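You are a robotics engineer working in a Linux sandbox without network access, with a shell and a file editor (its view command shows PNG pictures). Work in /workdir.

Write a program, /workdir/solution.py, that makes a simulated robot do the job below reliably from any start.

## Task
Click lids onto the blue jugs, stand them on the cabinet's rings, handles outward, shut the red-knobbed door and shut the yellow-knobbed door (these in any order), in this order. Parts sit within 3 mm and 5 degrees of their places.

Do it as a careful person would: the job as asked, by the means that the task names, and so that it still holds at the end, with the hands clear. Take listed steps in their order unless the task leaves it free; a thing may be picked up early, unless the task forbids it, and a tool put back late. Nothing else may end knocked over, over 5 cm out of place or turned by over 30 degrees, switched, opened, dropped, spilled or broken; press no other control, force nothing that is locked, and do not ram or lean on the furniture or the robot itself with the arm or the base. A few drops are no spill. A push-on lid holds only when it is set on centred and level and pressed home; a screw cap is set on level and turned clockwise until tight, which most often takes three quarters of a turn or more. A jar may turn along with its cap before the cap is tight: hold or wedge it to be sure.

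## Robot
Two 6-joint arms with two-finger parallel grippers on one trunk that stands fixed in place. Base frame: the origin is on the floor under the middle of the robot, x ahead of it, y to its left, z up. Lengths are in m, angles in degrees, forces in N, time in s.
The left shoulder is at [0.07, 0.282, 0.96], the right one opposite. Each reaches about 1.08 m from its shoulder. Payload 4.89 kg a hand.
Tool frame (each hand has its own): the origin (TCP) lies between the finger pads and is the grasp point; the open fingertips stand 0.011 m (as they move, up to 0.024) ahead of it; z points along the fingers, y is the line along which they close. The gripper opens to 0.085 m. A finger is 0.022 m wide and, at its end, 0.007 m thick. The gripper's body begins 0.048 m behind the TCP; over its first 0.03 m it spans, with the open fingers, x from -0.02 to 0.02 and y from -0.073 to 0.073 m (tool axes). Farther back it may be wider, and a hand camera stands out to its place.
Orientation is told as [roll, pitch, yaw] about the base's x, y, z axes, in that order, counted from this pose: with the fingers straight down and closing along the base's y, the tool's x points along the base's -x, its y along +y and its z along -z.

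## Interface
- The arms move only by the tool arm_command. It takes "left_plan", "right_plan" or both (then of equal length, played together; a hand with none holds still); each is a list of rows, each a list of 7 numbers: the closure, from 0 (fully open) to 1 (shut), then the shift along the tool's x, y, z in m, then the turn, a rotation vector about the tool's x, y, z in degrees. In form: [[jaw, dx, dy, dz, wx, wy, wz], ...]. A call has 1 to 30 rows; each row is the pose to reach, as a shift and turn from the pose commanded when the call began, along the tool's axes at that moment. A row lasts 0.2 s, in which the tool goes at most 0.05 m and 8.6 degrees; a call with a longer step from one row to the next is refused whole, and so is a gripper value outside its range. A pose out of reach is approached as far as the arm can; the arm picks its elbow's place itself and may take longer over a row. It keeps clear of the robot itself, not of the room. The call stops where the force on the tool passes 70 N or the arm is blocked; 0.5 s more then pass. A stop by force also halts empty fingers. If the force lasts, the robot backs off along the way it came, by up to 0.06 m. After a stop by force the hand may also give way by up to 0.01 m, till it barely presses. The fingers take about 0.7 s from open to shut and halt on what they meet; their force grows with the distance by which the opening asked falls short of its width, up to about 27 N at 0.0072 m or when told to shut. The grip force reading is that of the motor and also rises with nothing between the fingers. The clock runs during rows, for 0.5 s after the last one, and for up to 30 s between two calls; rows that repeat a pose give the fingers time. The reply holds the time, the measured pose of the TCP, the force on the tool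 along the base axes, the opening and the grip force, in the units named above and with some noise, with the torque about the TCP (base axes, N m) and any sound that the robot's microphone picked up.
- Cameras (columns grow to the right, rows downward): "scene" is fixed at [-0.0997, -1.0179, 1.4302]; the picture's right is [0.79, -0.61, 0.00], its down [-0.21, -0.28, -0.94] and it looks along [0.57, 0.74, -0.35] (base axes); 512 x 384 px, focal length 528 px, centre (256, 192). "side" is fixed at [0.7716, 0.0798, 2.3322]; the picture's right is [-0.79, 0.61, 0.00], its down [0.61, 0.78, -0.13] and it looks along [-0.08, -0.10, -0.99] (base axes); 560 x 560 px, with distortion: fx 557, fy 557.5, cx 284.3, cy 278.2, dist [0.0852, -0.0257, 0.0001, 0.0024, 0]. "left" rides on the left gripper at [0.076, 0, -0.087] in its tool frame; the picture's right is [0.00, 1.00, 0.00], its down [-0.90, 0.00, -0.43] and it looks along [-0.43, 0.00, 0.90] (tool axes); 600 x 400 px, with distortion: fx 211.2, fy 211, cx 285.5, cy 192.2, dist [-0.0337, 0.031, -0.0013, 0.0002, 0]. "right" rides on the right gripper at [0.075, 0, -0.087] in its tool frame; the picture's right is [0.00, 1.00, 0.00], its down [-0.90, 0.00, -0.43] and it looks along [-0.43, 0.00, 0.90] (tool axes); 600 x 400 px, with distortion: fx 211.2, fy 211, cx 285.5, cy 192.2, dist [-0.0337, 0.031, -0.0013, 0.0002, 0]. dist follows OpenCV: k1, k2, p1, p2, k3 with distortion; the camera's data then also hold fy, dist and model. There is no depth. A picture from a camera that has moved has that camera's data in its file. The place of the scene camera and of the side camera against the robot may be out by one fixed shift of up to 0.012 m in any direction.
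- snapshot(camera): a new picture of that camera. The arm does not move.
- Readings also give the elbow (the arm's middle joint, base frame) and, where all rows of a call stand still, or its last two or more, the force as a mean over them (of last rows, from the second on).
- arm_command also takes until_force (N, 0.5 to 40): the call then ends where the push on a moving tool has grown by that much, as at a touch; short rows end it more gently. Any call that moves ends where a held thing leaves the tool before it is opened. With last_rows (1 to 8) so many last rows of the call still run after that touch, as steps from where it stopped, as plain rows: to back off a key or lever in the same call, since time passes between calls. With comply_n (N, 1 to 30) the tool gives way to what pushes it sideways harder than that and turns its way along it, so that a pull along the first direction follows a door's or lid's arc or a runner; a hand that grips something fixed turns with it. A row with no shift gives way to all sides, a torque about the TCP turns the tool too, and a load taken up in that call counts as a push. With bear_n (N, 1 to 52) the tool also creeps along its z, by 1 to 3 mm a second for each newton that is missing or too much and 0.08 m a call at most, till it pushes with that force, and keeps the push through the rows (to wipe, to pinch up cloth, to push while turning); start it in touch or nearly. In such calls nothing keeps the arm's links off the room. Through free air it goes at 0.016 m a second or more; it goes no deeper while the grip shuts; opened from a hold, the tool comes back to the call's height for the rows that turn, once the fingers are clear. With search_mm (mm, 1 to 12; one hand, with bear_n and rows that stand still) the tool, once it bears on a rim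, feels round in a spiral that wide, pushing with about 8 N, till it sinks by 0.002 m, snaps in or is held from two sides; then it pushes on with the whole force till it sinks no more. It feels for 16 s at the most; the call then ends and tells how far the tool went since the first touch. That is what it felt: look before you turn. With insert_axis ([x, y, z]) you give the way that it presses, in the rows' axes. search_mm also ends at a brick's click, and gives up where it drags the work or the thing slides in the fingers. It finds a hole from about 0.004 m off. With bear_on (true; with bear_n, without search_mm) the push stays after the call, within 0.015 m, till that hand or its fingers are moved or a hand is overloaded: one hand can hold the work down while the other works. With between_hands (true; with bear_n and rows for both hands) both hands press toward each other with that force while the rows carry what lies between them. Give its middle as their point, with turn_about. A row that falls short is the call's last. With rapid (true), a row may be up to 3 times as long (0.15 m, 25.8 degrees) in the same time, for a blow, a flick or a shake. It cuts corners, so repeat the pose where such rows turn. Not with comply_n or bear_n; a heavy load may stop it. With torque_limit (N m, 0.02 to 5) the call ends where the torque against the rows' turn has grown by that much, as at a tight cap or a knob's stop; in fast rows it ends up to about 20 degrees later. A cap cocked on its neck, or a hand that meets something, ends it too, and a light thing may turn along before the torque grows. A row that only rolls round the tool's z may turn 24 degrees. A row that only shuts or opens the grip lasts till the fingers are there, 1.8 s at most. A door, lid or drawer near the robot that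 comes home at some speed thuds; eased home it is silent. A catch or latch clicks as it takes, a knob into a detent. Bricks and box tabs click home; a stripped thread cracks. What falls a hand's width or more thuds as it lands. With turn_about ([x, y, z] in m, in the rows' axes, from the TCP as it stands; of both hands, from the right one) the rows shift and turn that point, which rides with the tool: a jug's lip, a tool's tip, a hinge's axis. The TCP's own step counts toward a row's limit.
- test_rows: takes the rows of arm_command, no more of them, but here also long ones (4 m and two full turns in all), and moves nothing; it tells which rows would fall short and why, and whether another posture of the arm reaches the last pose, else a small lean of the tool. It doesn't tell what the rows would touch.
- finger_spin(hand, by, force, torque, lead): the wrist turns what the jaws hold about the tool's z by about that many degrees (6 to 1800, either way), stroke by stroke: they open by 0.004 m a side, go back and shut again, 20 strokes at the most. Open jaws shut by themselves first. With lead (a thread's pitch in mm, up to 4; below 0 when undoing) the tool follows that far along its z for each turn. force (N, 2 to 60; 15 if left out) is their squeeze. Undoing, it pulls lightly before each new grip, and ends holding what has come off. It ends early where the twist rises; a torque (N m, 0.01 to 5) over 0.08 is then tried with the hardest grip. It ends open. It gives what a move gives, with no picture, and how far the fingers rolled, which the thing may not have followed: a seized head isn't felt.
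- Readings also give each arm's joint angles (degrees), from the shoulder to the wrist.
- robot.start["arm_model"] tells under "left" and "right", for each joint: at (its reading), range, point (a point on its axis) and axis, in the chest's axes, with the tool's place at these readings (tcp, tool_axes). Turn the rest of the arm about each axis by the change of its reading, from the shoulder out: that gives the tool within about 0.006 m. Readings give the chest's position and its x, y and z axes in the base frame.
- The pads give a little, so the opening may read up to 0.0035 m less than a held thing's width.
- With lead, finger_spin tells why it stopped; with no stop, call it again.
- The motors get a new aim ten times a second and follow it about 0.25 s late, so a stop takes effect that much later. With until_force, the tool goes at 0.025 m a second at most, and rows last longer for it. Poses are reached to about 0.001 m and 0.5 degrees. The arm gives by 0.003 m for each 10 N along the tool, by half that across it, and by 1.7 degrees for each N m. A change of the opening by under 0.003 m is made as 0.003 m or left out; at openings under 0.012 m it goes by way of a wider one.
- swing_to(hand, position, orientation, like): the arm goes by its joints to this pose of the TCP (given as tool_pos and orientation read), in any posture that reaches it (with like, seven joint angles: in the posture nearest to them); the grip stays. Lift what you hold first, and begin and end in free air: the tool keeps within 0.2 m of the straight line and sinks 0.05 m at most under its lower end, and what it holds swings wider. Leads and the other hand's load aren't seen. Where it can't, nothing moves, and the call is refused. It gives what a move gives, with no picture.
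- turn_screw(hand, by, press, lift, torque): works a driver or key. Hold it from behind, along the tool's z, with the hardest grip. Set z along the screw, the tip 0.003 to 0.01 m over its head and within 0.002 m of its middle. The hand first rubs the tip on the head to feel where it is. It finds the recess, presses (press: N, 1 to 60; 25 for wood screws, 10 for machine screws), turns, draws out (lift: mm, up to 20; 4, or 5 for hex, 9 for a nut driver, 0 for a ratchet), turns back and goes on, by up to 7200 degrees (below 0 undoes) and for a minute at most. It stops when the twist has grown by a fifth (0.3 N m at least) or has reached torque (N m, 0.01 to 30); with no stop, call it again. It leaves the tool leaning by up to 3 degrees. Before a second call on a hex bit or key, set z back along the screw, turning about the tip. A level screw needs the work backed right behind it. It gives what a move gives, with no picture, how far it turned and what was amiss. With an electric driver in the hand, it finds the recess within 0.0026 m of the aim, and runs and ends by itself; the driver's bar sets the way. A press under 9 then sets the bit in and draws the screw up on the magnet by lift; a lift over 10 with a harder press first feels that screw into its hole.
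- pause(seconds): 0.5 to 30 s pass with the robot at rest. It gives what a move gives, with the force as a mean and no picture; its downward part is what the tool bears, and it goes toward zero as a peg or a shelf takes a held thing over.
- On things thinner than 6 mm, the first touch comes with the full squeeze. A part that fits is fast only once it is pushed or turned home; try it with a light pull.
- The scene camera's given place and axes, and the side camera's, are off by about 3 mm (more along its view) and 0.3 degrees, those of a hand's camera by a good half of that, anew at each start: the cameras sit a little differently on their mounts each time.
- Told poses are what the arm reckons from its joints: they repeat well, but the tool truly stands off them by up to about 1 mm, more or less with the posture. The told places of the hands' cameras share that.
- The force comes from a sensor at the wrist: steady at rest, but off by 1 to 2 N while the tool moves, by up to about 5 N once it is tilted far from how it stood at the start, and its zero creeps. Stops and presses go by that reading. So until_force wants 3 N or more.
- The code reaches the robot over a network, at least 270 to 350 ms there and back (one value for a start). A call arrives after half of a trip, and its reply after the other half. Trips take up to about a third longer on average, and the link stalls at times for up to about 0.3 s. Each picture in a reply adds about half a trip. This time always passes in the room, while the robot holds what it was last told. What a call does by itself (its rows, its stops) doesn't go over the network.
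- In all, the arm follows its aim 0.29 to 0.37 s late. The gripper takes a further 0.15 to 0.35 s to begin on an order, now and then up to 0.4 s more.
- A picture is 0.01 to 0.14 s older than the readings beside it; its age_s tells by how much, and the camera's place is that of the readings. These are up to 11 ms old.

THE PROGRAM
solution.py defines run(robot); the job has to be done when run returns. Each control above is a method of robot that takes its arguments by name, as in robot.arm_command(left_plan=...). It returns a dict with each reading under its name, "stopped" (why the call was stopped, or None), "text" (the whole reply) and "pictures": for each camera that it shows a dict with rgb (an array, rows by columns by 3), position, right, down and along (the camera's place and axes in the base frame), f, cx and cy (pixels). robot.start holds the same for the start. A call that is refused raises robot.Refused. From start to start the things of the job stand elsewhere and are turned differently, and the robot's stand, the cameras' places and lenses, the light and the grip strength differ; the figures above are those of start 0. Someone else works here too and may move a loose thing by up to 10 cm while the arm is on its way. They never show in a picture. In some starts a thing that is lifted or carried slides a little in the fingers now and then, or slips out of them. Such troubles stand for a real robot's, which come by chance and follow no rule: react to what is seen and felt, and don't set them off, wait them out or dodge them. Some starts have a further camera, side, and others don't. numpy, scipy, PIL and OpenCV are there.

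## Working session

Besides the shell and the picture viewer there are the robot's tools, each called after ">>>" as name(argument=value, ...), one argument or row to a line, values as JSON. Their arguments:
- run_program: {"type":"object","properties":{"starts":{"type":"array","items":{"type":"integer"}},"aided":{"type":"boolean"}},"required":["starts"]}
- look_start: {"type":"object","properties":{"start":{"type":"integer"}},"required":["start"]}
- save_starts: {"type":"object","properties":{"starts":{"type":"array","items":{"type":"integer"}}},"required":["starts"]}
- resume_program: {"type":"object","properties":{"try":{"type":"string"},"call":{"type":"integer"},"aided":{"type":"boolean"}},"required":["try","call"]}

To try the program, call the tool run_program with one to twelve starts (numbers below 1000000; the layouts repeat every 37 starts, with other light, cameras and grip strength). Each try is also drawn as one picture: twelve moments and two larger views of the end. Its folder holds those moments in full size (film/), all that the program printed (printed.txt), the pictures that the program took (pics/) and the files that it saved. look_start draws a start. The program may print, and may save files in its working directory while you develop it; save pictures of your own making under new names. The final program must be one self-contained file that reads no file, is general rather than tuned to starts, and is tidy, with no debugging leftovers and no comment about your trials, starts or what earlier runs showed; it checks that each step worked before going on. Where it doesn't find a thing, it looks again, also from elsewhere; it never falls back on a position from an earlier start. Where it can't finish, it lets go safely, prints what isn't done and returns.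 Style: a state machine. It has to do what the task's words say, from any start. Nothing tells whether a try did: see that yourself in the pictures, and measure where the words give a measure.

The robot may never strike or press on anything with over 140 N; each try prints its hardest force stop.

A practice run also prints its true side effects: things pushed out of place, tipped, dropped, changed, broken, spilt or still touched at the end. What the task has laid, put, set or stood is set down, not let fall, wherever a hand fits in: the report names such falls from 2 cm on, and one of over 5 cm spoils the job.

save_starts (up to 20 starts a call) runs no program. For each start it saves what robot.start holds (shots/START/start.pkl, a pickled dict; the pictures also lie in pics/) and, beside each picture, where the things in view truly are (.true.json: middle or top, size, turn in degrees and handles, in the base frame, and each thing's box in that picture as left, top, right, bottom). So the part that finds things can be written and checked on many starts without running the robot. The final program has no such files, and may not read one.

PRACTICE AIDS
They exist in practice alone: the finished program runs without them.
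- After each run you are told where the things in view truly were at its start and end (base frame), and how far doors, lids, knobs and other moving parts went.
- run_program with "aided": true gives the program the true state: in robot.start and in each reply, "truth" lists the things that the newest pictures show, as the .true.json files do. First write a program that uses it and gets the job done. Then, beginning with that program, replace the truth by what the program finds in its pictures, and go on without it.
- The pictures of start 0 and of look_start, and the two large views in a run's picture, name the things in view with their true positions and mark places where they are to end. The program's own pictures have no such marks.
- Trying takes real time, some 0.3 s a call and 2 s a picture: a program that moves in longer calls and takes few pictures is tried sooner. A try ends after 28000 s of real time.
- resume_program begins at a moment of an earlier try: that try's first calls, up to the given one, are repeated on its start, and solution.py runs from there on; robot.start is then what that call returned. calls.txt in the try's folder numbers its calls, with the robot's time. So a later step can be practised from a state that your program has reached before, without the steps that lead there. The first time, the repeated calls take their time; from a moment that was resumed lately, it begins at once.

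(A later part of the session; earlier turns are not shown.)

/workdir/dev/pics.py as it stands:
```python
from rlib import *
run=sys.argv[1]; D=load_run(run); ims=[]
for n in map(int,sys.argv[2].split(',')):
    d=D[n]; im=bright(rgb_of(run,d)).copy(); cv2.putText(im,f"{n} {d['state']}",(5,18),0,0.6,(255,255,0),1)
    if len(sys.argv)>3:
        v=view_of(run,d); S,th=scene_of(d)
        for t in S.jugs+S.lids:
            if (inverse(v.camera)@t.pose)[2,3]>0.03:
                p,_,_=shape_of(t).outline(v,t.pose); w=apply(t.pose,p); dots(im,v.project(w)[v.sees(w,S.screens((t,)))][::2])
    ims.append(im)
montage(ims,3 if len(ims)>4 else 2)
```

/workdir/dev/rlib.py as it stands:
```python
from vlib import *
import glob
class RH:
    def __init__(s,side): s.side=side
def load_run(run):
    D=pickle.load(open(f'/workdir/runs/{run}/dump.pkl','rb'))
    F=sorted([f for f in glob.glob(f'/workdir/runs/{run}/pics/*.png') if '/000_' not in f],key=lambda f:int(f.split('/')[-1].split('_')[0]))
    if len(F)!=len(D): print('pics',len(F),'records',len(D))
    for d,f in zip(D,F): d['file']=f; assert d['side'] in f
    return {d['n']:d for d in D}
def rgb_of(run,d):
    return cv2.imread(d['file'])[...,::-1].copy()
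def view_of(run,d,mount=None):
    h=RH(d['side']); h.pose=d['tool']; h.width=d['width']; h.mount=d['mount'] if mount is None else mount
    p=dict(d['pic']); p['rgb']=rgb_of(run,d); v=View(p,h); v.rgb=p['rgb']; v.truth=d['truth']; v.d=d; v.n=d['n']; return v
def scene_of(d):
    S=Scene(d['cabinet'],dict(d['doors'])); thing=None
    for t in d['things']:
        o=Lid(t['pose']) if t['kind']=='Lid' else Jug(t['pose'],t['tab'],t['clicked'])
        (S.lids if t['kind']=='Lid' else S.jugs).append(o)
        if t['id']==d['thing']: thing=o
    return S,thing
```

```bash
cd /workdir/runs; sed -i 's/stop="stopped in row [0-9]* ([a-z]* hand): the force on the tool changed.*got"/touch/' 010_*/log.txt; cut -c1-170 010_start2/log.txt | head -135
```

```text
 find_cabinet #0 t=0 real=0 
 survey #8 t=18 real=15 
  stock from 14 views; doors {'red': 112.35143331968841, 'yellow': 110.7534909582993} cabinet [744.1  87.4 721.8] -45.2 [([0.614, 0.216, 0.722], 112.0), ([0.874, -0.043, 
     Jug [-344.8 -137.8    0. ]  None False err [-0.6  0.7 -0.7] [-1.   0.6 -0.2] dyaw 0 tilt 0/0
     Jug [-309.4   69.9    0. ]  None False err [-0.8 -0.2 -0.7] [-1.2  0.7 -0.2] dyaw 1 tilt 0/0
     Jug [405.  -65.9   0. ]  None False err [-1.9 -1.  -0.7] [-1.5 -1.  -0.2] dyaw -0 tilt 0/0
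     Lid [-125.9 -162.     0. ]    err [-1.5  0.4 -0.2]  dyaw 1 tilt 0/0
     Lid [   0.3 -116.7    0. ]    err [-1.4 -0.1 -0.2]  dyaw -1 tilt 0/0
     Lid [ 125.5 -116.7    0. ]    err [-1.  -0.9 -0.2]  dyaw 1 tilt 0/0
 choose #39 t=89 real=82 
APPROACH #39 t=89 real=83 right Lid tab 0>0 (-0.13,-0.16)>(-0.34,-0.14)  c2.9
    locate #43 Lid n1 sup 0.96/0.96 cnt 100 moved [-0.3 -0.2  0. ] 0.0deg err [-1.8  0.2 -0.2]  dyaw 1 tilt 0/0
    locate #45 Lid n2 sup 0.89/0.83 cnt 115 moved [ 0.1 -0.1  0. ] 0.0deg err [-1.7  0.2 -0.2]  dyaw 1 tilt 0/0
 take #46 t=115 real=100 
    locate #48 Lid n1 sup 0.85/0.84 cnt 120 moved [0.  0.3 0. ] 0.0deg err [-1.7  0.5 -0.2]  dyaw 1 tilt 0/0
    held #51 Lid sup 0.85 cnt 113 w 0.0120 moved [-0.5  0.6  1.6] 0.4deg err [-1.4 -0.3  1.1]  dyaw 0 tilt 0/0
 carry #51 t=122 real=107 
    held #54 Lid sup 0.77 cnt 114 w 0.0120 moved [ 0.3  0.3 -4. ] 0.9deg err [-0.5 -1.1  1. ]  dyaw -0 tilt 1/1
 seat_lid #54 t=132 real=119 
    held #55 Lid sup 0.75 cnt 114 w 0.0120 moved [-0.  -0.   0.1] 0.4deg err [-0.6 -1.1  1.2]  dyaw -1 tilt 1/1
    locate #57 Jug n1 sup 0.87/0.87 cnt 94 moved [ 0.4 -0.9  0. ] 0.0deg err [-0.2 -0.2 -0.7] [-0.6 -0.3 -0.2] dyaw -1 tilt 0/0
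    held #59 Lid sup 0.73 cnt 115 w 0.0120 moved [-0.   0.2 -0.4] 0.3deg err [-0.6 -1.4  0.9]  dyaw 0 tilt 2/0
    locate #59 Jug n2 sup 0.54/0.80 cnt 37 moved [-0.2  0.   0. ] 0.3deg err [-0.4 -0.2 -0.7] [-0.4 -0.5 -0.2] dyaw -1 tilt 0/0
      #61 r touch F=[0.  0.2 0.9] w=0.0120 []
    feel left 6.8
 press_lid #61 t=145 real=132 
      #66 r stop=None F=[-1.9 -1.8 20.5] w=0.0120 ['heard: snap']
    locate #70 Jug n1 sup 0.87/0.87 cnt 145 moved [ 0.1 -0.8  0. ] 0.5deg err [-0.4 -1.  -0.7] [-0.9 -1.  -0.2] dyaw -0 tilt 0/0
 choose #70 t=159 real=149 
APPROACH #70 t=159 real=150 right Lid tab 15>15 (0.00,-0.12)>(-0.31,0.07)  c2.3
    locate #73 Lid n1 sup 0.95/0.95 cnt 103 moved [-0.2 -0.4  0. ] 0.0deg err [-1.6 -0.6 -0.2]  dyaw -1 tilt 0/0
    locate #75 Lid n2 sup 0.92/0.91 cnt 120 moved [-0.   0.2  0. ] 0.0deg err [-1.7 -0.4 -0.2]  dyaw -1 tilt 0/0
 take #76 t=172 real=161 
    locate #78 Lid n1 sup 0.84/0.84 cnt 126 moved [0.3 0.4 0. ] 0.0deg err [-1.4  0.  -0.2]  dyaw -1 tilt 0/0
    held #81 Lid sup 0.94 cnt 122 w 0.0120 moved [-0.7  0.5  1.1] 0.6deg err [-0.8 -0.5  0.1]  dyaw 1 tilt 0/0
 carry #81 t=180 real=167 
    held #85 Lid sup 0.85 cnt 122 w 0.0120 moved [ 0.4  0.3 -0.3] 0.8deg err [-0.7  0.3  0.5]  dyaw 2 tilt 0/0
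 seat_lid #85 t=192 real=182 
    held #86 Lid sup 0.86 cnt 122 w 0.0120 moved [ 0.1  0.1 -0.1] 0.2deg err [-0.6  0.4  0.4]  dyaw 2 tilt 0/0
    locate #88 Jug n1 sup 0.77/0.78 cnt 144 moved [0.1 0.  0. ] 0.7deg err [-0.6 -0.3 -0.7] [-0.6 -0.1 -0.2] dyaw 0 tilt 0/0
    held #90 Lid sup 0.85 cnt 122 w 0.0120 moved [-0.1  0.3  0.4] 0.7deg err [-0.1  0.3  0.2]  dyaw 2 tilt 0/0
    locate #90 Jug n2 sup 0.72/0.75 cnt 78 moved [-0.4 -0.   0. ] 1.5deg err [-0.7 -0.8 -0.7] [ 0.1 -1.9 -0.2] dyaw -1 tilt 0/0
      #94 r touch F=[-0.2  0.2  1.8] w=0.0120 []
    feel left 23.7
 seat_lid #95 t=209 real=201 
    held #96 Lid sup 0.83 cnt 122 w 0.0120 moved [ 0.1 -0.3 -0.2] 0.4deg err [-0.7  0.2  0.5]  dyaw 1 tilt 0/0
    locate #98 Jug n1 sup 0.81/0.79 cnt 145 moved [0.4 0.1 0. ] 1.3deg err [-0.5 -0.3 -0.7] [-0.4 -0.2 -0.2] dyaw 0 tilt 0/0
    held #100 Lid sup 0.82 cnt 123 w 0.0120 moved [0.2 0.2 0.2] 0.6deg err [-0.7  0.1  0.9]  dyaw 1 tilt 0/0
    locate #100 Jug n2 sup 0.73/0.75 cnt 79 moved [-0.3 -0.   0. ] 1.6deg err [-0.5 -0.7 -0.7] [ 0.4 -2.1 -0.2] dyaw -1 tilt 0/0
      #104 r touch F=[-0.1  0.4  2. ] w=0.0120 []
    feel left 23.5
 seat_lid #105 t=225 real=221 
    held #106 Lid sup 0.85 cnt 122 w 0.0120 moved [-0.2  0.1 -0.4] 0.4deg err [-0.7  0.1  0.4]  dyaw 2 tilt 0/0
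    locate #108 Jug n1 sup 0.78/0.79 cnt 106 moved [-0.4  0.9  0. ] 0.2deg err [-0.9  0.1 -0.7] [ 0.1 -1.5 -0.2] dyaw -2 tilt 0/0
    held #110 Lid sup 0.84 cnt 122 w 0.0120 moved [ 0.1 -0.2  0.4] 0.1deg err [-0.6 -0.4  0.5]  dyaw 2 tilt 0/0
    locate #110 Jug n2 sup 0.60/0.77 cnt 79 moved [ 0.2 -0.7  0. ] 0.9deg err [-0.6 -0.9 -0.7] [ 0.9 -3.3 -0.2] dyaw -2 tilt 0/0
      #114 r touch F=[ 0.  -0.1  2.2] w=0.0120 []
    feel left 5.7
 press_lid #114 t=242 real=237 
      #120 r stop=None F=[-1.7 -2.  22.8] w=0.0120 ['heard: snap']
    locate #124 Jug n1 sup 0.87/0.89 cnt 154 moved [-0.1 -0.1  0. ] 2.2deg err [-1.  -0.4 -0.7] [-0.7 -0.7 -0.2] dyaw -0 tilt 0/0
 choose #124 t=256 real=259 
APPROACH #124 t=256 real=261 right Lid tab 15>15 (0.13,-0.12)>(0.40,-0.07)  c1.4
    locate #127 Lid n1 sup 0.94/0.94 cnt 100 moved [1.7 1.6 0. ] 0.0deg err [ 0.7  0.7 -0.2]  dyaw 1 tilt 0/0
    locate #130 Lid n2 sup 0.90/0.86 cnt 119 moved [ 0. -0.  0.] 0.0deg err [ 0.7  0.7 -0.2]  dyaw 1 tilt 0/0
 take #131 t=275 real=273 
    locate #133 Lid n1 sup 0.82/0.81 cnt 127 moved [ 0.3 -0.4  0. ] 0.0deg err [ 1.   0.4 -0.2]  dyaw 1 tilt 0/0
    held #136 Lid sup 0.91 cnt 126 w 0.0120 moved [ 0.9 -0.1  1. ] 0.8deg err [0.8 0.7 1.6]  dyaw 1 tilt 0/0
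 carry #136 t=283 real=283 
    held #140 Lid sup 0.56 cnt 124 w 0.0120 moved [ 0.5 -0.1 -0.3] 0.2deg err [0.1 0.4 0.7]  dyaw 1 tilt 0/0
 seat_lid #140 t=295 real=300 
    held #141 Lid sup 0.56 cnt 125 w 0.0120 moved [0.1 0.  0. ] 0.2deg err [0.1 0.4 0.7]  dyaw 1 tilt 0/1
    locate #143 Jug n1 sup 0.78/0.78 cnt 164 moved [0.3 1.5 0. ] 0.0deg err [-1.6  0.5 -0.7] [-1.2  0.5 -0.2] dyaw -0 tilt 0/0
    held #145 Lid sup 0.65 cnt 125 w 0.0120 moved [ 0.2  0.4 -7.4] 0.8deg err [-0.   1.8 -0.7]  dyaw 2 tilt 1/0
    locate #145 Jug n2 sup 0.60/0.53 cnt 175 moved [0.1 0.1 0. ] 0.2deg err [-1.5  0.6 -0.7] [-0.9  0.5 -0.2] dyaw -0 tilt 0/0
      #149 r touch F=[0.3 0.7 1.7] w=0.0120 []
    feel left 5.1
 press_lid #149 t=312 real=320 
      #155 r stop=None F=[-1.2  0.7 21. ] w=0.0120 ['heard: snap']
    locate #159 Jug n1 sup 0.66/0.66 cnt 223 moved [-0.6 -0.5  0. ] 1.0deg err [-0.8 -0.  -0.7] [-0.3 -0.6 -0.2] dyaw 1 tilt 0/0
 choose #159 t=327 real=339 
APPROACH #159 t=327 real=367 left Jug handle 10>10 (-0.31,0.07)>(-0.11,-0.08)  c4.1
    locate #164 Jug n1 sup 0.85/0.85 cnt 172 moved [-0.2  0.1  0. ] 0.1deg err [-1.2 -0.2 -0.7] [-1.  -0.4 -0.2] dyaw -0 tilt 0/0
    locate #166 Jug n2 sup 0.73/0.87 cnt 241 moved [0.7 0.9 0. ] 0.0deg err [-0.5  0.7 -0.7] [-0.2  0.4 -0.2] dyaw -0 tilt 0/0
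 take #167 t=374 real=396 
    locate #169 Jug n1 sup 0.75/0.75 cnt 164 moved [ 0.1 -0.2  0. ] 0.0deg err [-0.3  0.5 -0.7] [-0.1  0.3 -0.2] dyaw -0 tilt 0/0
    held #172 Jug sup 0.92 cnt 110 w 0.0224 moved [-2.8 -1.2  0.9] 1.4deg err [-1.1 -0.5  0.2] [-1.2  0.  -0.7] dyaw -1 tilt 0/1
 carry #172 t=381 real=402 
    held #177 Jug sup 0.91 cnt 118 w 0.0224 moved [ 0.7 -9.7 -3.8] 4.3deg err [ 0.5  0.3 -0.2] [-0.4  0.2 -0. ] dyaw 0 tilt 5/4
 set_down #177 t=402 real=430 
      #179 l touch F=[ 0.1 -0.2 -0.9] w=0.0224 []
    feel left 7.3
    lowered to 0.7
    locate #182 Jug n1 sup 0.90/0.89 cnt 240 moved [ 0.5 -0.7  0. ] 0.4deg err [ 0.7 -0.4 -0.7] [ 0.2 -0.4 -0.2] dyaw -1 tilt 0/0
 choose #182 t=411 real=438 
APPROACH #182 t=411 real=438 right Jug shelve 65>65 (-0.11,-0.09)>(0.00,0.09)  c2.0
    locate #188 Jug n1 sup 0.92/0.91 cnt 209 moved [-0.9 -1.2  0. ] 0.0deg err [-0.2 -1.6 -0.7] [-0.7 -1.6 -0.2] dyaw -1 tilt 0/0
    locate #191 Jug n2 sup 0.81/0.77 cnt 161 moved [-0.   0.1  0. ] 0.0deg err [-0.2 -1.5 -0.7] [-0.7 -1.5 -0.2] dyaw -1 tilt 0/0
 take #192 t=437 real=453 
    locate #194 Jug n1 sup 0.68/0.69 cnt 141 moved [0.2 0.8 0. ] 1.7deg err [ 0.5 -0.6 -0.7] [ 1.8 -0.1 -0.2] dyaw 1 tilt 0/0
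    held #197 Jug sup 0.65 cnt 151 w 0.0232 moved [-0.1  1.   1. ] 0.8deg err [ 0.3 -0.2  1.2] [0.6 0.  0.8] dyaw 1 tilt 0/0
 carry #197 t=445 real=460 
    held #199 Jug sup 0.61 cnt 149 w 0.0232 moved [-1.3 -0.1 -0.7] 0.4deg err [-1.2 -0.3  1. ] [-0.1 -1.2  0.4] dyaw 1 tilt 0/0
 shelve #199 t=449 real=464 
    held #204 Jug sup 0.75 cnt 151 w 0.0232 moved [ 0.2 -0.7 -0.2] 0.6deg err [-0.9 -0.2  0.9] [ 0.5 -2.2 -0.4] dyaw 2 tilt 1/0
    ring seen off [-0.8 -0.1  0.1]
      #206 r touch F=[-1.1 -0.6  5.8] w=0.0232 []
    feel left 7.9
    lowered to 1.0
    held #207 Jug sup 0.68 cnt 150 w 0.0232 moved [0.3 0.8 0.8] 0.4deg err [-0.5 -0.2  0.7] [ 1.1 -1.6  1. ] dyaw 1 tilt 0/0
    off ring [-1.2 -0.1  1.8] -0.6deg False
    locate #210 Jug n1 sup 0.51/0.51 cnt 163 moved [-7.2 -5.2  0. ] 1.4deg err [-7.3 -5.4 -1.1] [-4.7 -7.8 -0.6] dyaw 3 tilt 0/0
    off ring [ 7.5 -1.5  0. ] 0.8deg True
 choose #210 t=472 real=488 
APPROACH #210 t=472 real=488 right Jug shelve 65>65 (-0.00,0.09)>(0.00,0.09)  c1.5
    locate #212 Jug n1 sup 0.51/0.51 cnt 154 moved [-0.8 -0.7  0. ] 1.0deg err [-7.9 -6.3 -1.1] [-4.5 -9.4 -0.6] dyaw 4 tilt 0/0
    locate #214 Jug n2 sup 0.51/0.52 cnt 157 moved [0.5 0.3 0. ] 0.6deg err [-7.5 -5.9 -1.1] [-4.6 -8.5 -0.6] dyaw 3 tilt 0/0
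 take #215 t=479 real=492 
    locate #217 Jug n1 sup 0.48/0.46 cnt 141 moved [ 3.8 -1.2  0. ] 0.3deg err [-3.6 -7.2 -1.1] [ -0.4 -10.   -0.6] dyaw 3 tilt 0/0
    held #221 Jug sup 0.69 cnt 150 w 0.0228 moved [12.1 11.4 -2.1] 3.4deg err [ 1.   2.4 -3.5] [ 2.3  0.  -7.6] dyaw 2 tilt 0/3
 carry #221 t=492 real=504 
    held #223 Jug sup 0.67 cnt 149 w 0.0228 moved [-0.3 -0.5  0.3] 0.1deg err [ 0.9  1.8 -3.8] [ 1.7 -0.7 -7.2] dyaw 2 tilt 4/0
 shelve #223 t=494 real=507 
    held #228 Jug sup 0.71 cnt 150 w 0.0228 moved [ 0.1 -0.1  0.2] 0.1deg err [ 0.7  1.7 -3.1] [ 1.5 -0.7 -7.4] dyaw 2 tilt 4/0
    ring seen off [-0.6 -0.1  0.1]
      #230 r touch F=[-0.7 -0.6  4.5] w=0.0228 []
    feel left 6.3
    lowered to -1.1
    held #231 Jug sup 0.64 cnt 151 w 0.0228 moved [-3.3 -1.9 -2.6] 2.7deg err [ 0.2  0.8 -6.1] [ 1.1 -0.3 -5.5] dyaw 2 tilt 3/3
    off ring [ 4.9  0.4 -3.8] 0.2deg True
    held #233 Jug sup 0.71 cnt 146 w 0.0228 moved [1.4 1.1 5.1] 1.4deg err [ 1.3  0.9 -0.6] [ 4.7 -0.3 -0.4] dyaw 3 tilt 0/0
    ring seen off [-0.9 -0.1  0.2]
      #235 r touch F=[-1.1  0.   6.1] w=0.0228 []
    feel left 6.6
    lowered to 0.1
```

```bash
cd /workdir/dev; python3 pics.py 010_start2 199,204,207,210,191,90 o
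```

```text
(no output)
```

View /workdir/dev/t.png

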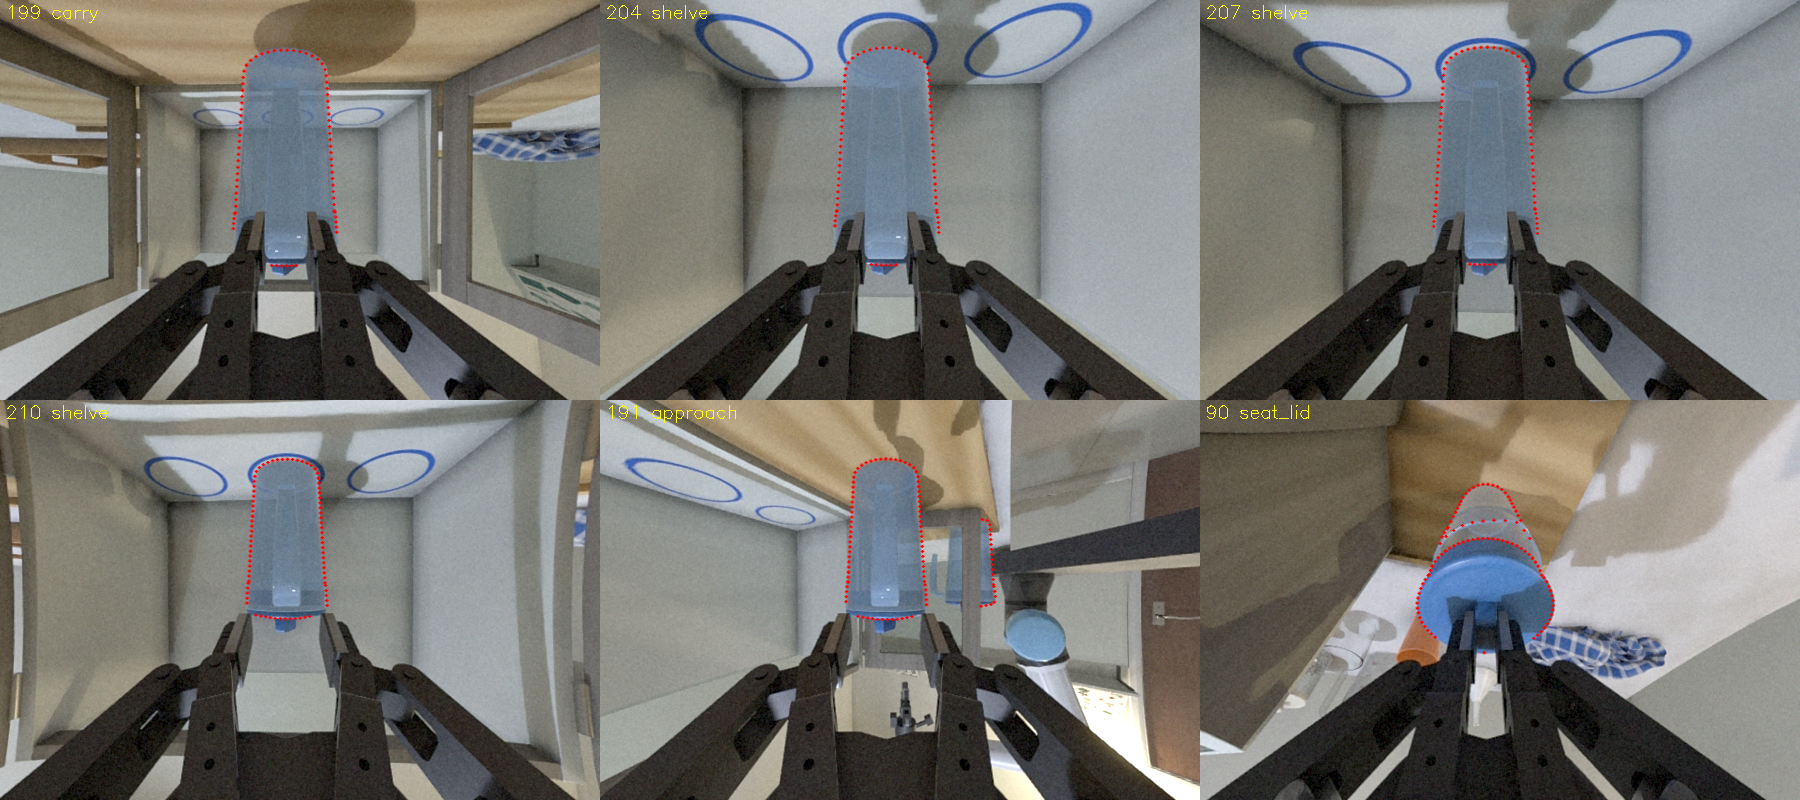

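```bash
cd /workdir/runs; grep -v "touch F\|snap\| choose\| carry\| take\| seat_lid\|press_lid" 010_start13/log.txt | cut -c1-150 | sed -n 3,125p | sed 's/  */ /g'
```

```text
 stock from 14 views; doors {'red': 111.26343512793467, 'yellow': 110.5931760713446} cabinet [815.1 15.2 721.8] -44.9 [([0.685, 0.145, 0.722], 112.0
 Jug [-357.1 55.8 0. ] None False err [-0.1 -1.2 -0.7] [-0.5 -1.2 -0.2] dyaw 0 tilt 0/0
 Jug [378.1 -33.9 0. ] None False err [-1.2 0.1 -0.7] [-1. -0.5 -0.2] dyaw -0 tilt 0/0
 Jug [-474. -92.4 24.8] None False err [-2.8 -1.9 -0.1] [-2.5 -2.9 1.5] dyaw -1 tilt 86/87
 Lid [-126.5 -116.4 0. ] err [-1.6 -1. -0.2] dyaw -0 tilt 0/0
 Lid [ 124.4 -117.2 0. ] err [-1.4 -1.6 -0.2] dyaw 1 tilt 0/0
 Lid [ -0.6 -117. 0. ] err [-0.9 -1.2 -0.2] dyaw -1 tilt 0/0
APPROACH #39 t=87 real=87 right Lid tab 15>15 (-0.13,-0.12)>(-0.36,0.06) c7.9
 locate #43 Lid n1 sup 0.95/0.95 cnt 103 moved [ 0.7 -0.4 0. ] 0.0deg err [-1. -1.4 -0.2] dyaw -0 tilt 0/0
 locate #45 Lid n2 sup 0.91/0.88 cnt 117 moved [0. 0.3 0. ] 0.0deg err [-1. -1. -0.2] dyaw -0 tilt 0/0
 locate #48 Lid n1 sup 0.86/0.85 cnt 126 moved [0.4 0.3 0. ] 0.0deg err [-0.6 -0.7 -0.2] dyaw -0 tilt 0/0
 held #51 Lid sup 0.96 cnt 125 w 0.0118 moved [ 0.1 -0.2 1.8] 0.6deg err [-0.9 -0.2 1.3] dyaw 1 tilt 0/0
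 held #55 Lid sup 0.86 cnt 124 w 0.0118 moved [ 0.6 -0.3 0. ] 0.7deg err [ 0. -1.2 1.5] dyaw 2 tilt 0/0
 held #56 Lid sup 0.87 cnt 125 w 0.0118 moved [-0. 0. -0.] 0.5deg err [-0. -1.2 1.4] dyaw 2 tilt 0/0
 locate #58 Jug n1 sup 0.76/0.76 cnt 149 moved [-0.6 0.9 0. ] 0.7deg err [-0.6 -0.5 -0.7] [-0.9 -1.3 -0.2] dyaw -0 tilt 0/0
 held #60 Lid sup 0.86 cnt 125 w 0.0118 moved [-0.1 -0.2 -0. ] 0.7deg err [-0.6 -0.5 1.7] dyaw 3 tilt 0/0
 locate #60 Jug n2 sup 0.69/0.72 cnt 85 moved [-0.1 -0.6 0. ] 0.4deg err [-0.8 -0.9 -0.7] [-1.1 -1.2 -0.2] dyaw 0 tilt 0/0
 feel left 6.3
 locate #72 Jug n1 sup 0.88/0.88 cnt 170 moved [-1.1 -0. 0. ] 0.9deg err [-0.9 -0.6 -0.7] [-0.3 0. -0.2] dyaw 1 tilt 0/0
APPROACH #72 t=163 real=166 right Lid tab 28>28 (-0.00,-0.12)>(0.38,-0.03) c6.9
 locate #75 Lid n1 sup 0.96/0.96 cnt 103 moved [0.4 0.2 0. ] 0.0deg err [-0.5 -1. -0.2] dyaw -1 tilt 0/0
 locate #77 Lid n2 sup 0.91/0.93 cnt 117 moved [-0.1 0.3 0. ] 0.0deg err [-0.6 -0.7 -0.2] dyaw -1 tilt 0/0
 locate #80 Lid n1 sup 0.88/0.82 cnt 130 moved [-0.1 0.5 0. ] 0.0deg err [-0.6 -0.2 -0.2] dyaw -1 tilt 0/0
 held #83 Lid sup 0.94 cnt 128 w 0.0118 moved [-0.6 1.2 1.6] 0.1deg err [-1.4 -0.7 1.4] dyaw -0 tilt 0/0
 held #88 Lid sup 0.57 cnt 128 w 0.0118 moved [ 0.9 -0.1 -0.3] 0.5deg err [-0.2 -0.2 0.7] dyaw 0 tilt 0/0
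 held #89 Lid sup 0.58 cnt 126 w 0.0118 moved [-0. 0. -0.] 0.0deg err [-0.2 -0.2 0.6] dyaw 0 tilt 0/0
 locate #91 Jug n1 sup 0.76/0.77 cnt 204 moved [ 0.6 -0.5 0. ] 0.1deg err [-0.6 -0.4 -0.7] [-0.2 -1. -0.2] dyaw -0 tilt 0/0
 held #93 Lid sup 0.58 cnt 126 w 0.0118 moved [-0.2 0.3 0.2] 0.1deg err [ 0.4 -0.2 1.2] dyaw 1 tilt 0/0
 locate #93 Jug n2 sup 0.66/0.69 cnt 207 moved [-0.6 0.2 0. ] 0.2deg err [-1.2 -0.2 -0.7] [-1. -0.8 -0.2] dyaw -0 tilt 0/0
 feel left 24.1
 held #99 Lid sup 0.58 cnt 127 w 0.0118 moved [ 0.2 -0. 0.3] 0.3deg err [0. 0.2 1.6] dyaw -0 tilt 0/0
 locate #101 Jug n1 sup 0.76/0.75 cnt 206 moved [ 0.9 -0.2 0. ] 0.2deg err [-0.2 -0.3 -0.7] [ 0.2 -0.9 -0.2] dyaw -0 tilt 0/0
 held #103 Lid sup 0.57 cnt 128 w 0.0118 moved [-0.2 0. -0.3] 0.4deg err [-0.2 0. 1.4] dyaw 0 tilt 0/0
 locate #103 Jug n2 sup 0.63/0.68 cnt 203 moved [-0.7 0.2 0. ] 0.4deg err [-1. -0.2 -0.7] [-1. -0.8 -0.2] dyaw -0 tilt 0/0
 feel left 6.3
 locate #117 Jug n1 sup 0.77/0.77 cnt 240 moved [-1.1 -0.5 0. ] 0.8deg err [-0.9 0.4 -0.7] [-0.1 -0.1 -0.2] dyaw -1 tilt 0/0
APPROACH #117 t=248 real=269 left Jug flat 29>105 (-0.47,-0.09)>(-0.49,-0.12) c3.4
 locate #122 Jug n1 sup 0.61/0.61 cnt 269 moved [2.7 4.7 2.1] 2.1deg err [-0.6 0.9 0.5] [ 0.9 -1.9 2.5] dyaw -3 tilt 86/88
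 locate #124 Jug n2 sup 0.63/0.76 cnt 274 moved [-0.5 -3.2 -1.8] 2.7deg err [-0.7 -0.6 0.6] [-0.3 -1.4 1.7] dyaw -0 tilt 86/86
 feel left 3.2
 locate #127 Jug n1 sup 0.67/0.67 cnt 341 moved [-0.2 -0.8 0.7] 0.6deg err [-0.8 -1.2 1.7] [-0.8 -1.9 3.4] dyaw 0 tilt 86/86
 held #130 Jug sup 0.63 cnt 285 w 0.0089 moved [0.1 0.1 0.6] 2.3deg err [-0.5 -1.7 0.7] [-0.6 0.2 -0.4] dyaw -1 tilt 86/86
 held #132 Jug sup 0.58 cnt 282 w 0.0089 moved [ 0.2 -0.4 0.6] 1.2deg err [-1.3 -0.5 0. ] [0.2 2.3 0.4] dyaw -3 tilt 0/0
 set_down #132 t=283 real=298 
 feel left 7.4
 lowered to 0.5
 locate #138 Jug n1 sup 0.65/0.65 cnt 275 moved [0.6 1.9 0. ] 3.5deg err [-0.8 0. -0.7] [-0.5 -0.7 -0.2] dyaw 1 tilt 0/0
APPROACH #138 t=294 real=308 right Lid tab 0>0 (0.12,-0.12)>(-0.49,-0.12) c1.4
 locate #143 Lid n1 sup 0.94/0.94 cnt 100 moved [0.4 1.4 0. ] 0.0deg err [-1. -0.2 -0.2] dyaw 1 tilt 0/0
 locate #145 Lid n2 sup 0.85/0.77 cnt 112 moved [ 0.1 -0.2 0. ] 0.0deg err [-0.9 -0.4 -0.2] dyaw 1 tilt 0/0
 locate #148 Lid n1 sup 0.78/0.72 cnt 121 moved [ 0.4 -0.2 0. ] 0.0deg err [-0.5 -0.6 -0.2] dyaw 1 tilt 0/0
 held #151 Lid sup 0.92 cnt 117 w 0.0118 moved [ 0.8 -0.3 2. ] 0.1deg err [-0.3 -0.4 1.4] dyaw -0 tilt 0/0
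 held #155 Lid sup 0.69 cnt 117 w 0.0118 moved [0.1 0.2 0.3] 0.1deg err [ 0.1 -0.7 2.2] dyaw 0 tilt 0/0
 held #156 Lid sup 0.68 cnt 117 w 0.0118 moved [-0. 0.1 0. ] 0.2deg err [ 0.1 -0.5 2.3] dyaw 0 tilt 0/0
 locate #158 Jug n1 sup 0.92/0.91 cnt 149 moved [-0.3 -0. 0. ] 0.2deg err [-1.1 0.1 -0.7] [-0.8 -0.5 -0.2] dyaw 0 tilt 0/0
 held #160 Lid sup 0.66 cnt 114 w 0.0118 moved [ 0.2 -0.5 -0. ] 0.6deg err [ 0.2 -0.7 1.7] dyaw 1 tilt 0/0
 locate #160 Jug n2 sup 0.81/0.83 cnt 114 moved [-0.5 -0.7 0. ] 0.6deg err [-1.5 -0.4 -0.7] [-1.1 -0.4 -0.2] dyaw -0 tilt 0/0
 feel left 24.7
 held #166 Lid sup 0.66 cnt 115 w 0.0118 moved [-0.2 0.5 0.1] 0.2deg err [ 0.2 -0.5 2. ] dyaw 0 tilt 0/0
 locate #168 Jug n1 sup 0.92/0.91 cnt 149 moved [0.5 0.8 0. ] 0.6deg err [-1. 0.2 -0.7] [-0.8 -0.3 -0.2] dyaw 0 tilt 0/0
 held #170 Lid sup 0.67 cnt 113 w 0.0118 moved [ 0.1 -0.4 -0.3] 0.2deg err [-0.1 -0.2 1.3] dyaw 1 tilt 1/1
 locate #170 Jug n2 sup 0.79/0.80 cnt 116 moved [-0.3 -0.7 0. ] 0.6deg err [-1.3 -0.3 -0.7] [-0.9 -0.2 -0.2] dyaw -0 tilt 0/0
 feel left 6.8
 locate #183 Jug n1 sup 0.80/0.80 cnt 182 moved [-1.9 1.3 0. ] 0.7deg err [-1.3 -1.2 -0.7] [-1.1 -0.9 -0.2] dyaw 1 tilt 0/0
APPROACH #183 t=384 real=476 left Jug handle 25>25 (-0.36,0.05)>(-0.11,-0.08) c4.2
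 locate #189 Jug n1 sup 0.87/0.87 cnt 173 moved [0.2 0.2 0. ] 0.9deg err [-0.6 -0.7 -0.7] [-0. -1. -0.2] dyaw 0 tilt 0/0
 locate #192 Jug n2 sup 0.85/0.91 cnt 229 moved [ 0.9 -0.3 0. ] 0.4deg err [ 0.2 -0.9 -0.7] [ 0.8 -0.8 -0.2] dyaw 1 tilt 0/0
 locate #195 Jug n1 sup 0.92/0.78 cnt 213 moved [0.5 0.4 0. ] 0.0deg err [ 0.7 -0.6 -0.7] [ 1.3 -0.4 -0.2] dyaw 1 tilt 0/0
 held #198 Jug sup 0.95 cnt 155 w 0.0226 moved [0.5 0. 1.7] 0.5deg err [ 0.8 -1. 1.1] [ 0.5 -0.3 1.5] dyaw 0 tilt 0/0
 held #203 Jug sup 0.94 cnt 154 w 0.0226 moved [ 0.4 0.1 -0.3] 0.1deg err [-0.7 -1.2 1. ] [-0.5 -1.3 0.3] dyaw 0 tilt 0/0
 set_down #203 t=466 real=532 
 feel left 7.9
 lowered to 1.5
 locate #209 Jug n1 sup 0.90/0.90 cnt 230 moved [ 0.3 -0.2 0. ] 0.5deg err [-0.9 -0.7 -0.7] [-0.3 -0.8 -0.2] dyaw 1 tilt 0/0
APPROACH #209 t=477 real=542 right Jug shelve 65>65 (-0.11,-0.08)>(0.00,0.10) c2.0
 locate #216 Jug n1 sup 0.88/0.88 cnt 205 moved [-0. -0.4 0. ] 0.0deg err [-0.9 -1.1 -0.7] [-0.3 -1.1 -0.2] dyaw 1 tilt 0/0
 locate #219 Jug n2 sup 0.85/0.82 cnt 160 moved [-0.1 0.1 0. ] 0.1deg err [-1. -1. -0.7] [-0.3 -1. -0.2] dyaw 1 tilt 0/0
 locate #222 Jug n1 sup 0.81/0.71 cnt 141 moved [-0.4 -0.2 0. ] 0.7deg err [-1.2 -1.2 -0.7] [ 0.3 -1.4 -0.2] dyaw 1 tilt 0/0
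 held #225 Jug sup 0.74 cnt 151 w 0.0233 moved [-0.5 -0.2 1.7] 0.2deg err [-1.1 -2.1 1. ] [-0.2 -2.1 1.7] dyaw 1 tilt 0/0
 held #227 Jug sup 0.71 cnt 152 w 0.0233 moved [-0.1 -0.2 -0.1] 0.6deg err [-1.2 -0.9 1.3] [ 0.4 -2.2 0.8] dyaw 1 tilt 0/0
 shelve #227 t=516 real=569 
 held #232 Jug sup 0.83 cnt 152 w 0.0233 moved [-0.4 -0.2 -0.3] 0.2deg err [-0.8 -1.4 1.8] [ 0.6 -3.4 0.5] dyaw 2 tilt 1/0
 ring seen off [-1.2 -0.9 0.5]
 feel left 7.8
 lowered to 1.4
 held #237 Jug sup 0.81 cnt 150 w 0.0233 moved [-0.3 0.3 0.3] 0.4deg err [-1.6 -2. 0.8] [ 0.9 -3.4 0.8] dyaw 3 tilt 0/0
 off ring [-0.6 -0.2 1.6] 0.4deg False
 locate #240 Jug n1 sup 0.52/0.52 cnt 163 moved [-7.2 -5.2 0. ] 0.4deg err [-8.6 -6.6 -0.7] [-6.4 -7.5 -0.2] dyaw 2 tilt 0/0
 off ring [ 8.1 -1.7 0. ] -0.0deg True
APPROACH #240 t=542 real=595 right Jug shelve 65>65 (-0.00,0.09)>(0.00,0.10) c1.5
 locate #242 Jug n1 sup 0.53/0.52 cnt 153 moved [-0.7 -0.7 0. ] 1.4deg err [-9. -7.6 -0.7] [-5.7 -9.6 -0.2] dyaw 4 tilt 0/0
 locate #244 Jug n2 sup 0.51/0.53 cnt 159 moved [0.7 0.1 0. ] 3.6deg err [-7.4 -8.3 -0.7] [ -1.2 -12.9 -0.2] dyaw 7 tilt 0/0
 locate #247 Jug n1 sup 0.52/0.51 cnt 141 moved [1.4 0.9 0. ] 0.2deg err [-6.1 -7.4 -0.7] [ 0.1 -11.9 -0.2] dyaw 7 tilt 0/0
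 held #251 Jug sup 0.77 cnt 150 w 0.0229 moved [7.2 6.5 1.7] 1.1deg err [-1.7 -1.8 1.8] [-1.3 -1.8 1. ] dyaw 0 tilt 0/0
 held #253 Jug sup 0.76 cnt 147 w 0.0229 moved [-0.2 0.2 0.1] 0.2deg err [-1.3 -1.4 1.9] [-0.7 -1.5 1.6] dyaw 0 tilt 1/0
 shelve #253 t=564 real=612 
 held #258 Jug sup 0.86 cnt 147 w 0.0229 moved [0. 0.3 0. ] 0.1deg err [-1.4 -1.3 1.8] [-0.7 -1.5 1.4] dyaw 1 tilt 1/0
 ring seen off [-1.4 -0.7 0.5]
 feel left 8.5
 lowered to 2.1
 held #263 Jug sup 0.83 cnt 148 w 0.0229 moved [-0.2 0.2 -0.1] 0.4deg err [-1.1 -0.9 1.2] [-0.6 -2.2 1.2] dyaw 1 tilt 0/0
 off ring [-0.8 -0. 2. ] 0.4deg False
 locate #266 Jug n1 sup 0.53/0.55 cnt 159 moved [-5.5 -7.7 0. ] 0.7deg err [-6.4 -8. -0.7] [-6.4 -8.7 -0.2] dyaw 1 tilt 0/0
 off ring [8.5 1.5 0. ] -0.3deg True
APPROACH #266 t=590 real=630 right Jug shelve 65>65 (0.00,0.09)>(0.00,0.10) c1.5
 locate #268 Jug n1 sup 0.53/0.53 cnt 152 moved [-2.6 1.7 0. ] 0.5deg err [-8.8 -6.5 -0.7] [-8.4 -7.5 -0.2] dyaw 1 tilt 0/0
 locate #270 Jug n2 sup 0.52/0.55 cnt 164 moved [ 2.9 -2. 0. ] 13.3deg err [ -2.6 -11.1 -0.7] [ 9.1 -21. -0.2] dyaw 15 tilt 0/0
 feel left 9.1
 recover #272 t=601 real=636 
 survey #275 t=612 real=640 
 stock from 8 views; doors {'red': 110.46678619038124, 'yellow': 109.94851807229607} cabinet [815.1 15.2 721.8] -44.9 [([0.685, 0.146, 0.722], 111.9
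 Jug [377.9 -35.7 0. ] kept -87.09459687489364 True err [-1.5 0. -0.7] [-0.8 -0.5 -0.2] dyaw -1 tilt 0/0
 Jug [-492.9 -126. -12. ] kept 111.98395268886458 True err [-2.1 -2.3 -0.7] [-1.7 -1.2 -0.2] dyaw -0 tilt 0/0
 Jug [ 0.5 103.4 9.5] 39.0 True err [31.4 15.6 -1.2] [136.6 72.5 -0.7] dyaw -29 tilt 0/0
APPROACH #295 t=652 real=683 right Jug tab 28>28 (0.38,-0.04)>(0.00,-0.08) c5.1
 locate #298 Jug n1 sup 0.75/0.75 cnt 219 moved [0.7 0.5 0. ] 0.2deg err [-0.8 0.5 -0.7] [-0.4 -0.1 -0.2] dyaw -1 tilt 0/0
 locate #300 Jug n2 sup 0.76/0.77 cnt 241 moved [-0.1 -0. 0. ] 0.2deg err [-0.9 0.5 -0.7] [-0.3 0. -0.2] dyaw -1 tilt 0/0
 locate #303 Jug n1 sup 0.68/0.67 cnt 280 moved [-0.3 0. 0. ] 0.4deg err [-1.1 0.5 -0.7] [-0.1 0.2 -0.2] dyaw -1 tilt 0/0
 held #306 Jug sup 0.72 cnt 279 w 0.0118 moved [-0.2 -0.6 1.3] 0.2deg err [-1.1 0.3 0.7] [-0.2 -0.2 1.2] dyaw -1 tilt 0/0
 held #310 Jug sup 0.79 cnt 279 w 0.0118 moved [-0.2 -0.4 0.5] 0.1deg err [-1.3 -1.6 1.6] [-1.3 -0.8 0.9] dyaw -1 tilt 0/0
 set_down #310 t=698 real=733 
 feel left 8.8
 lowered to 1.9
```

```bash
cd /workdir/dev; wc -l p*.py devlog.py rlib.py pics.py; ls /workdir/runs | tail -20
```

```text
   162 p1_geometry.py
   423 p2_world.py
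   387 p3_plans.py
   115 p4_hands.py
   248 p5_vision.py
   234 p6_things.py
   382 p7_job.py
    11 pics.py
    87 devlog.py
    22 rlib.py
    11 pics.py
  2082 total
004_start12
005_start2
006_start1
006_start13
006_start16
006_start2
007_start2
007_start4
008_start0
008_start16
008_start21
008_start28
008_start3
008_start32
008_start35
008_start8
009_start13
009_start2
010_start13
010_start2
```

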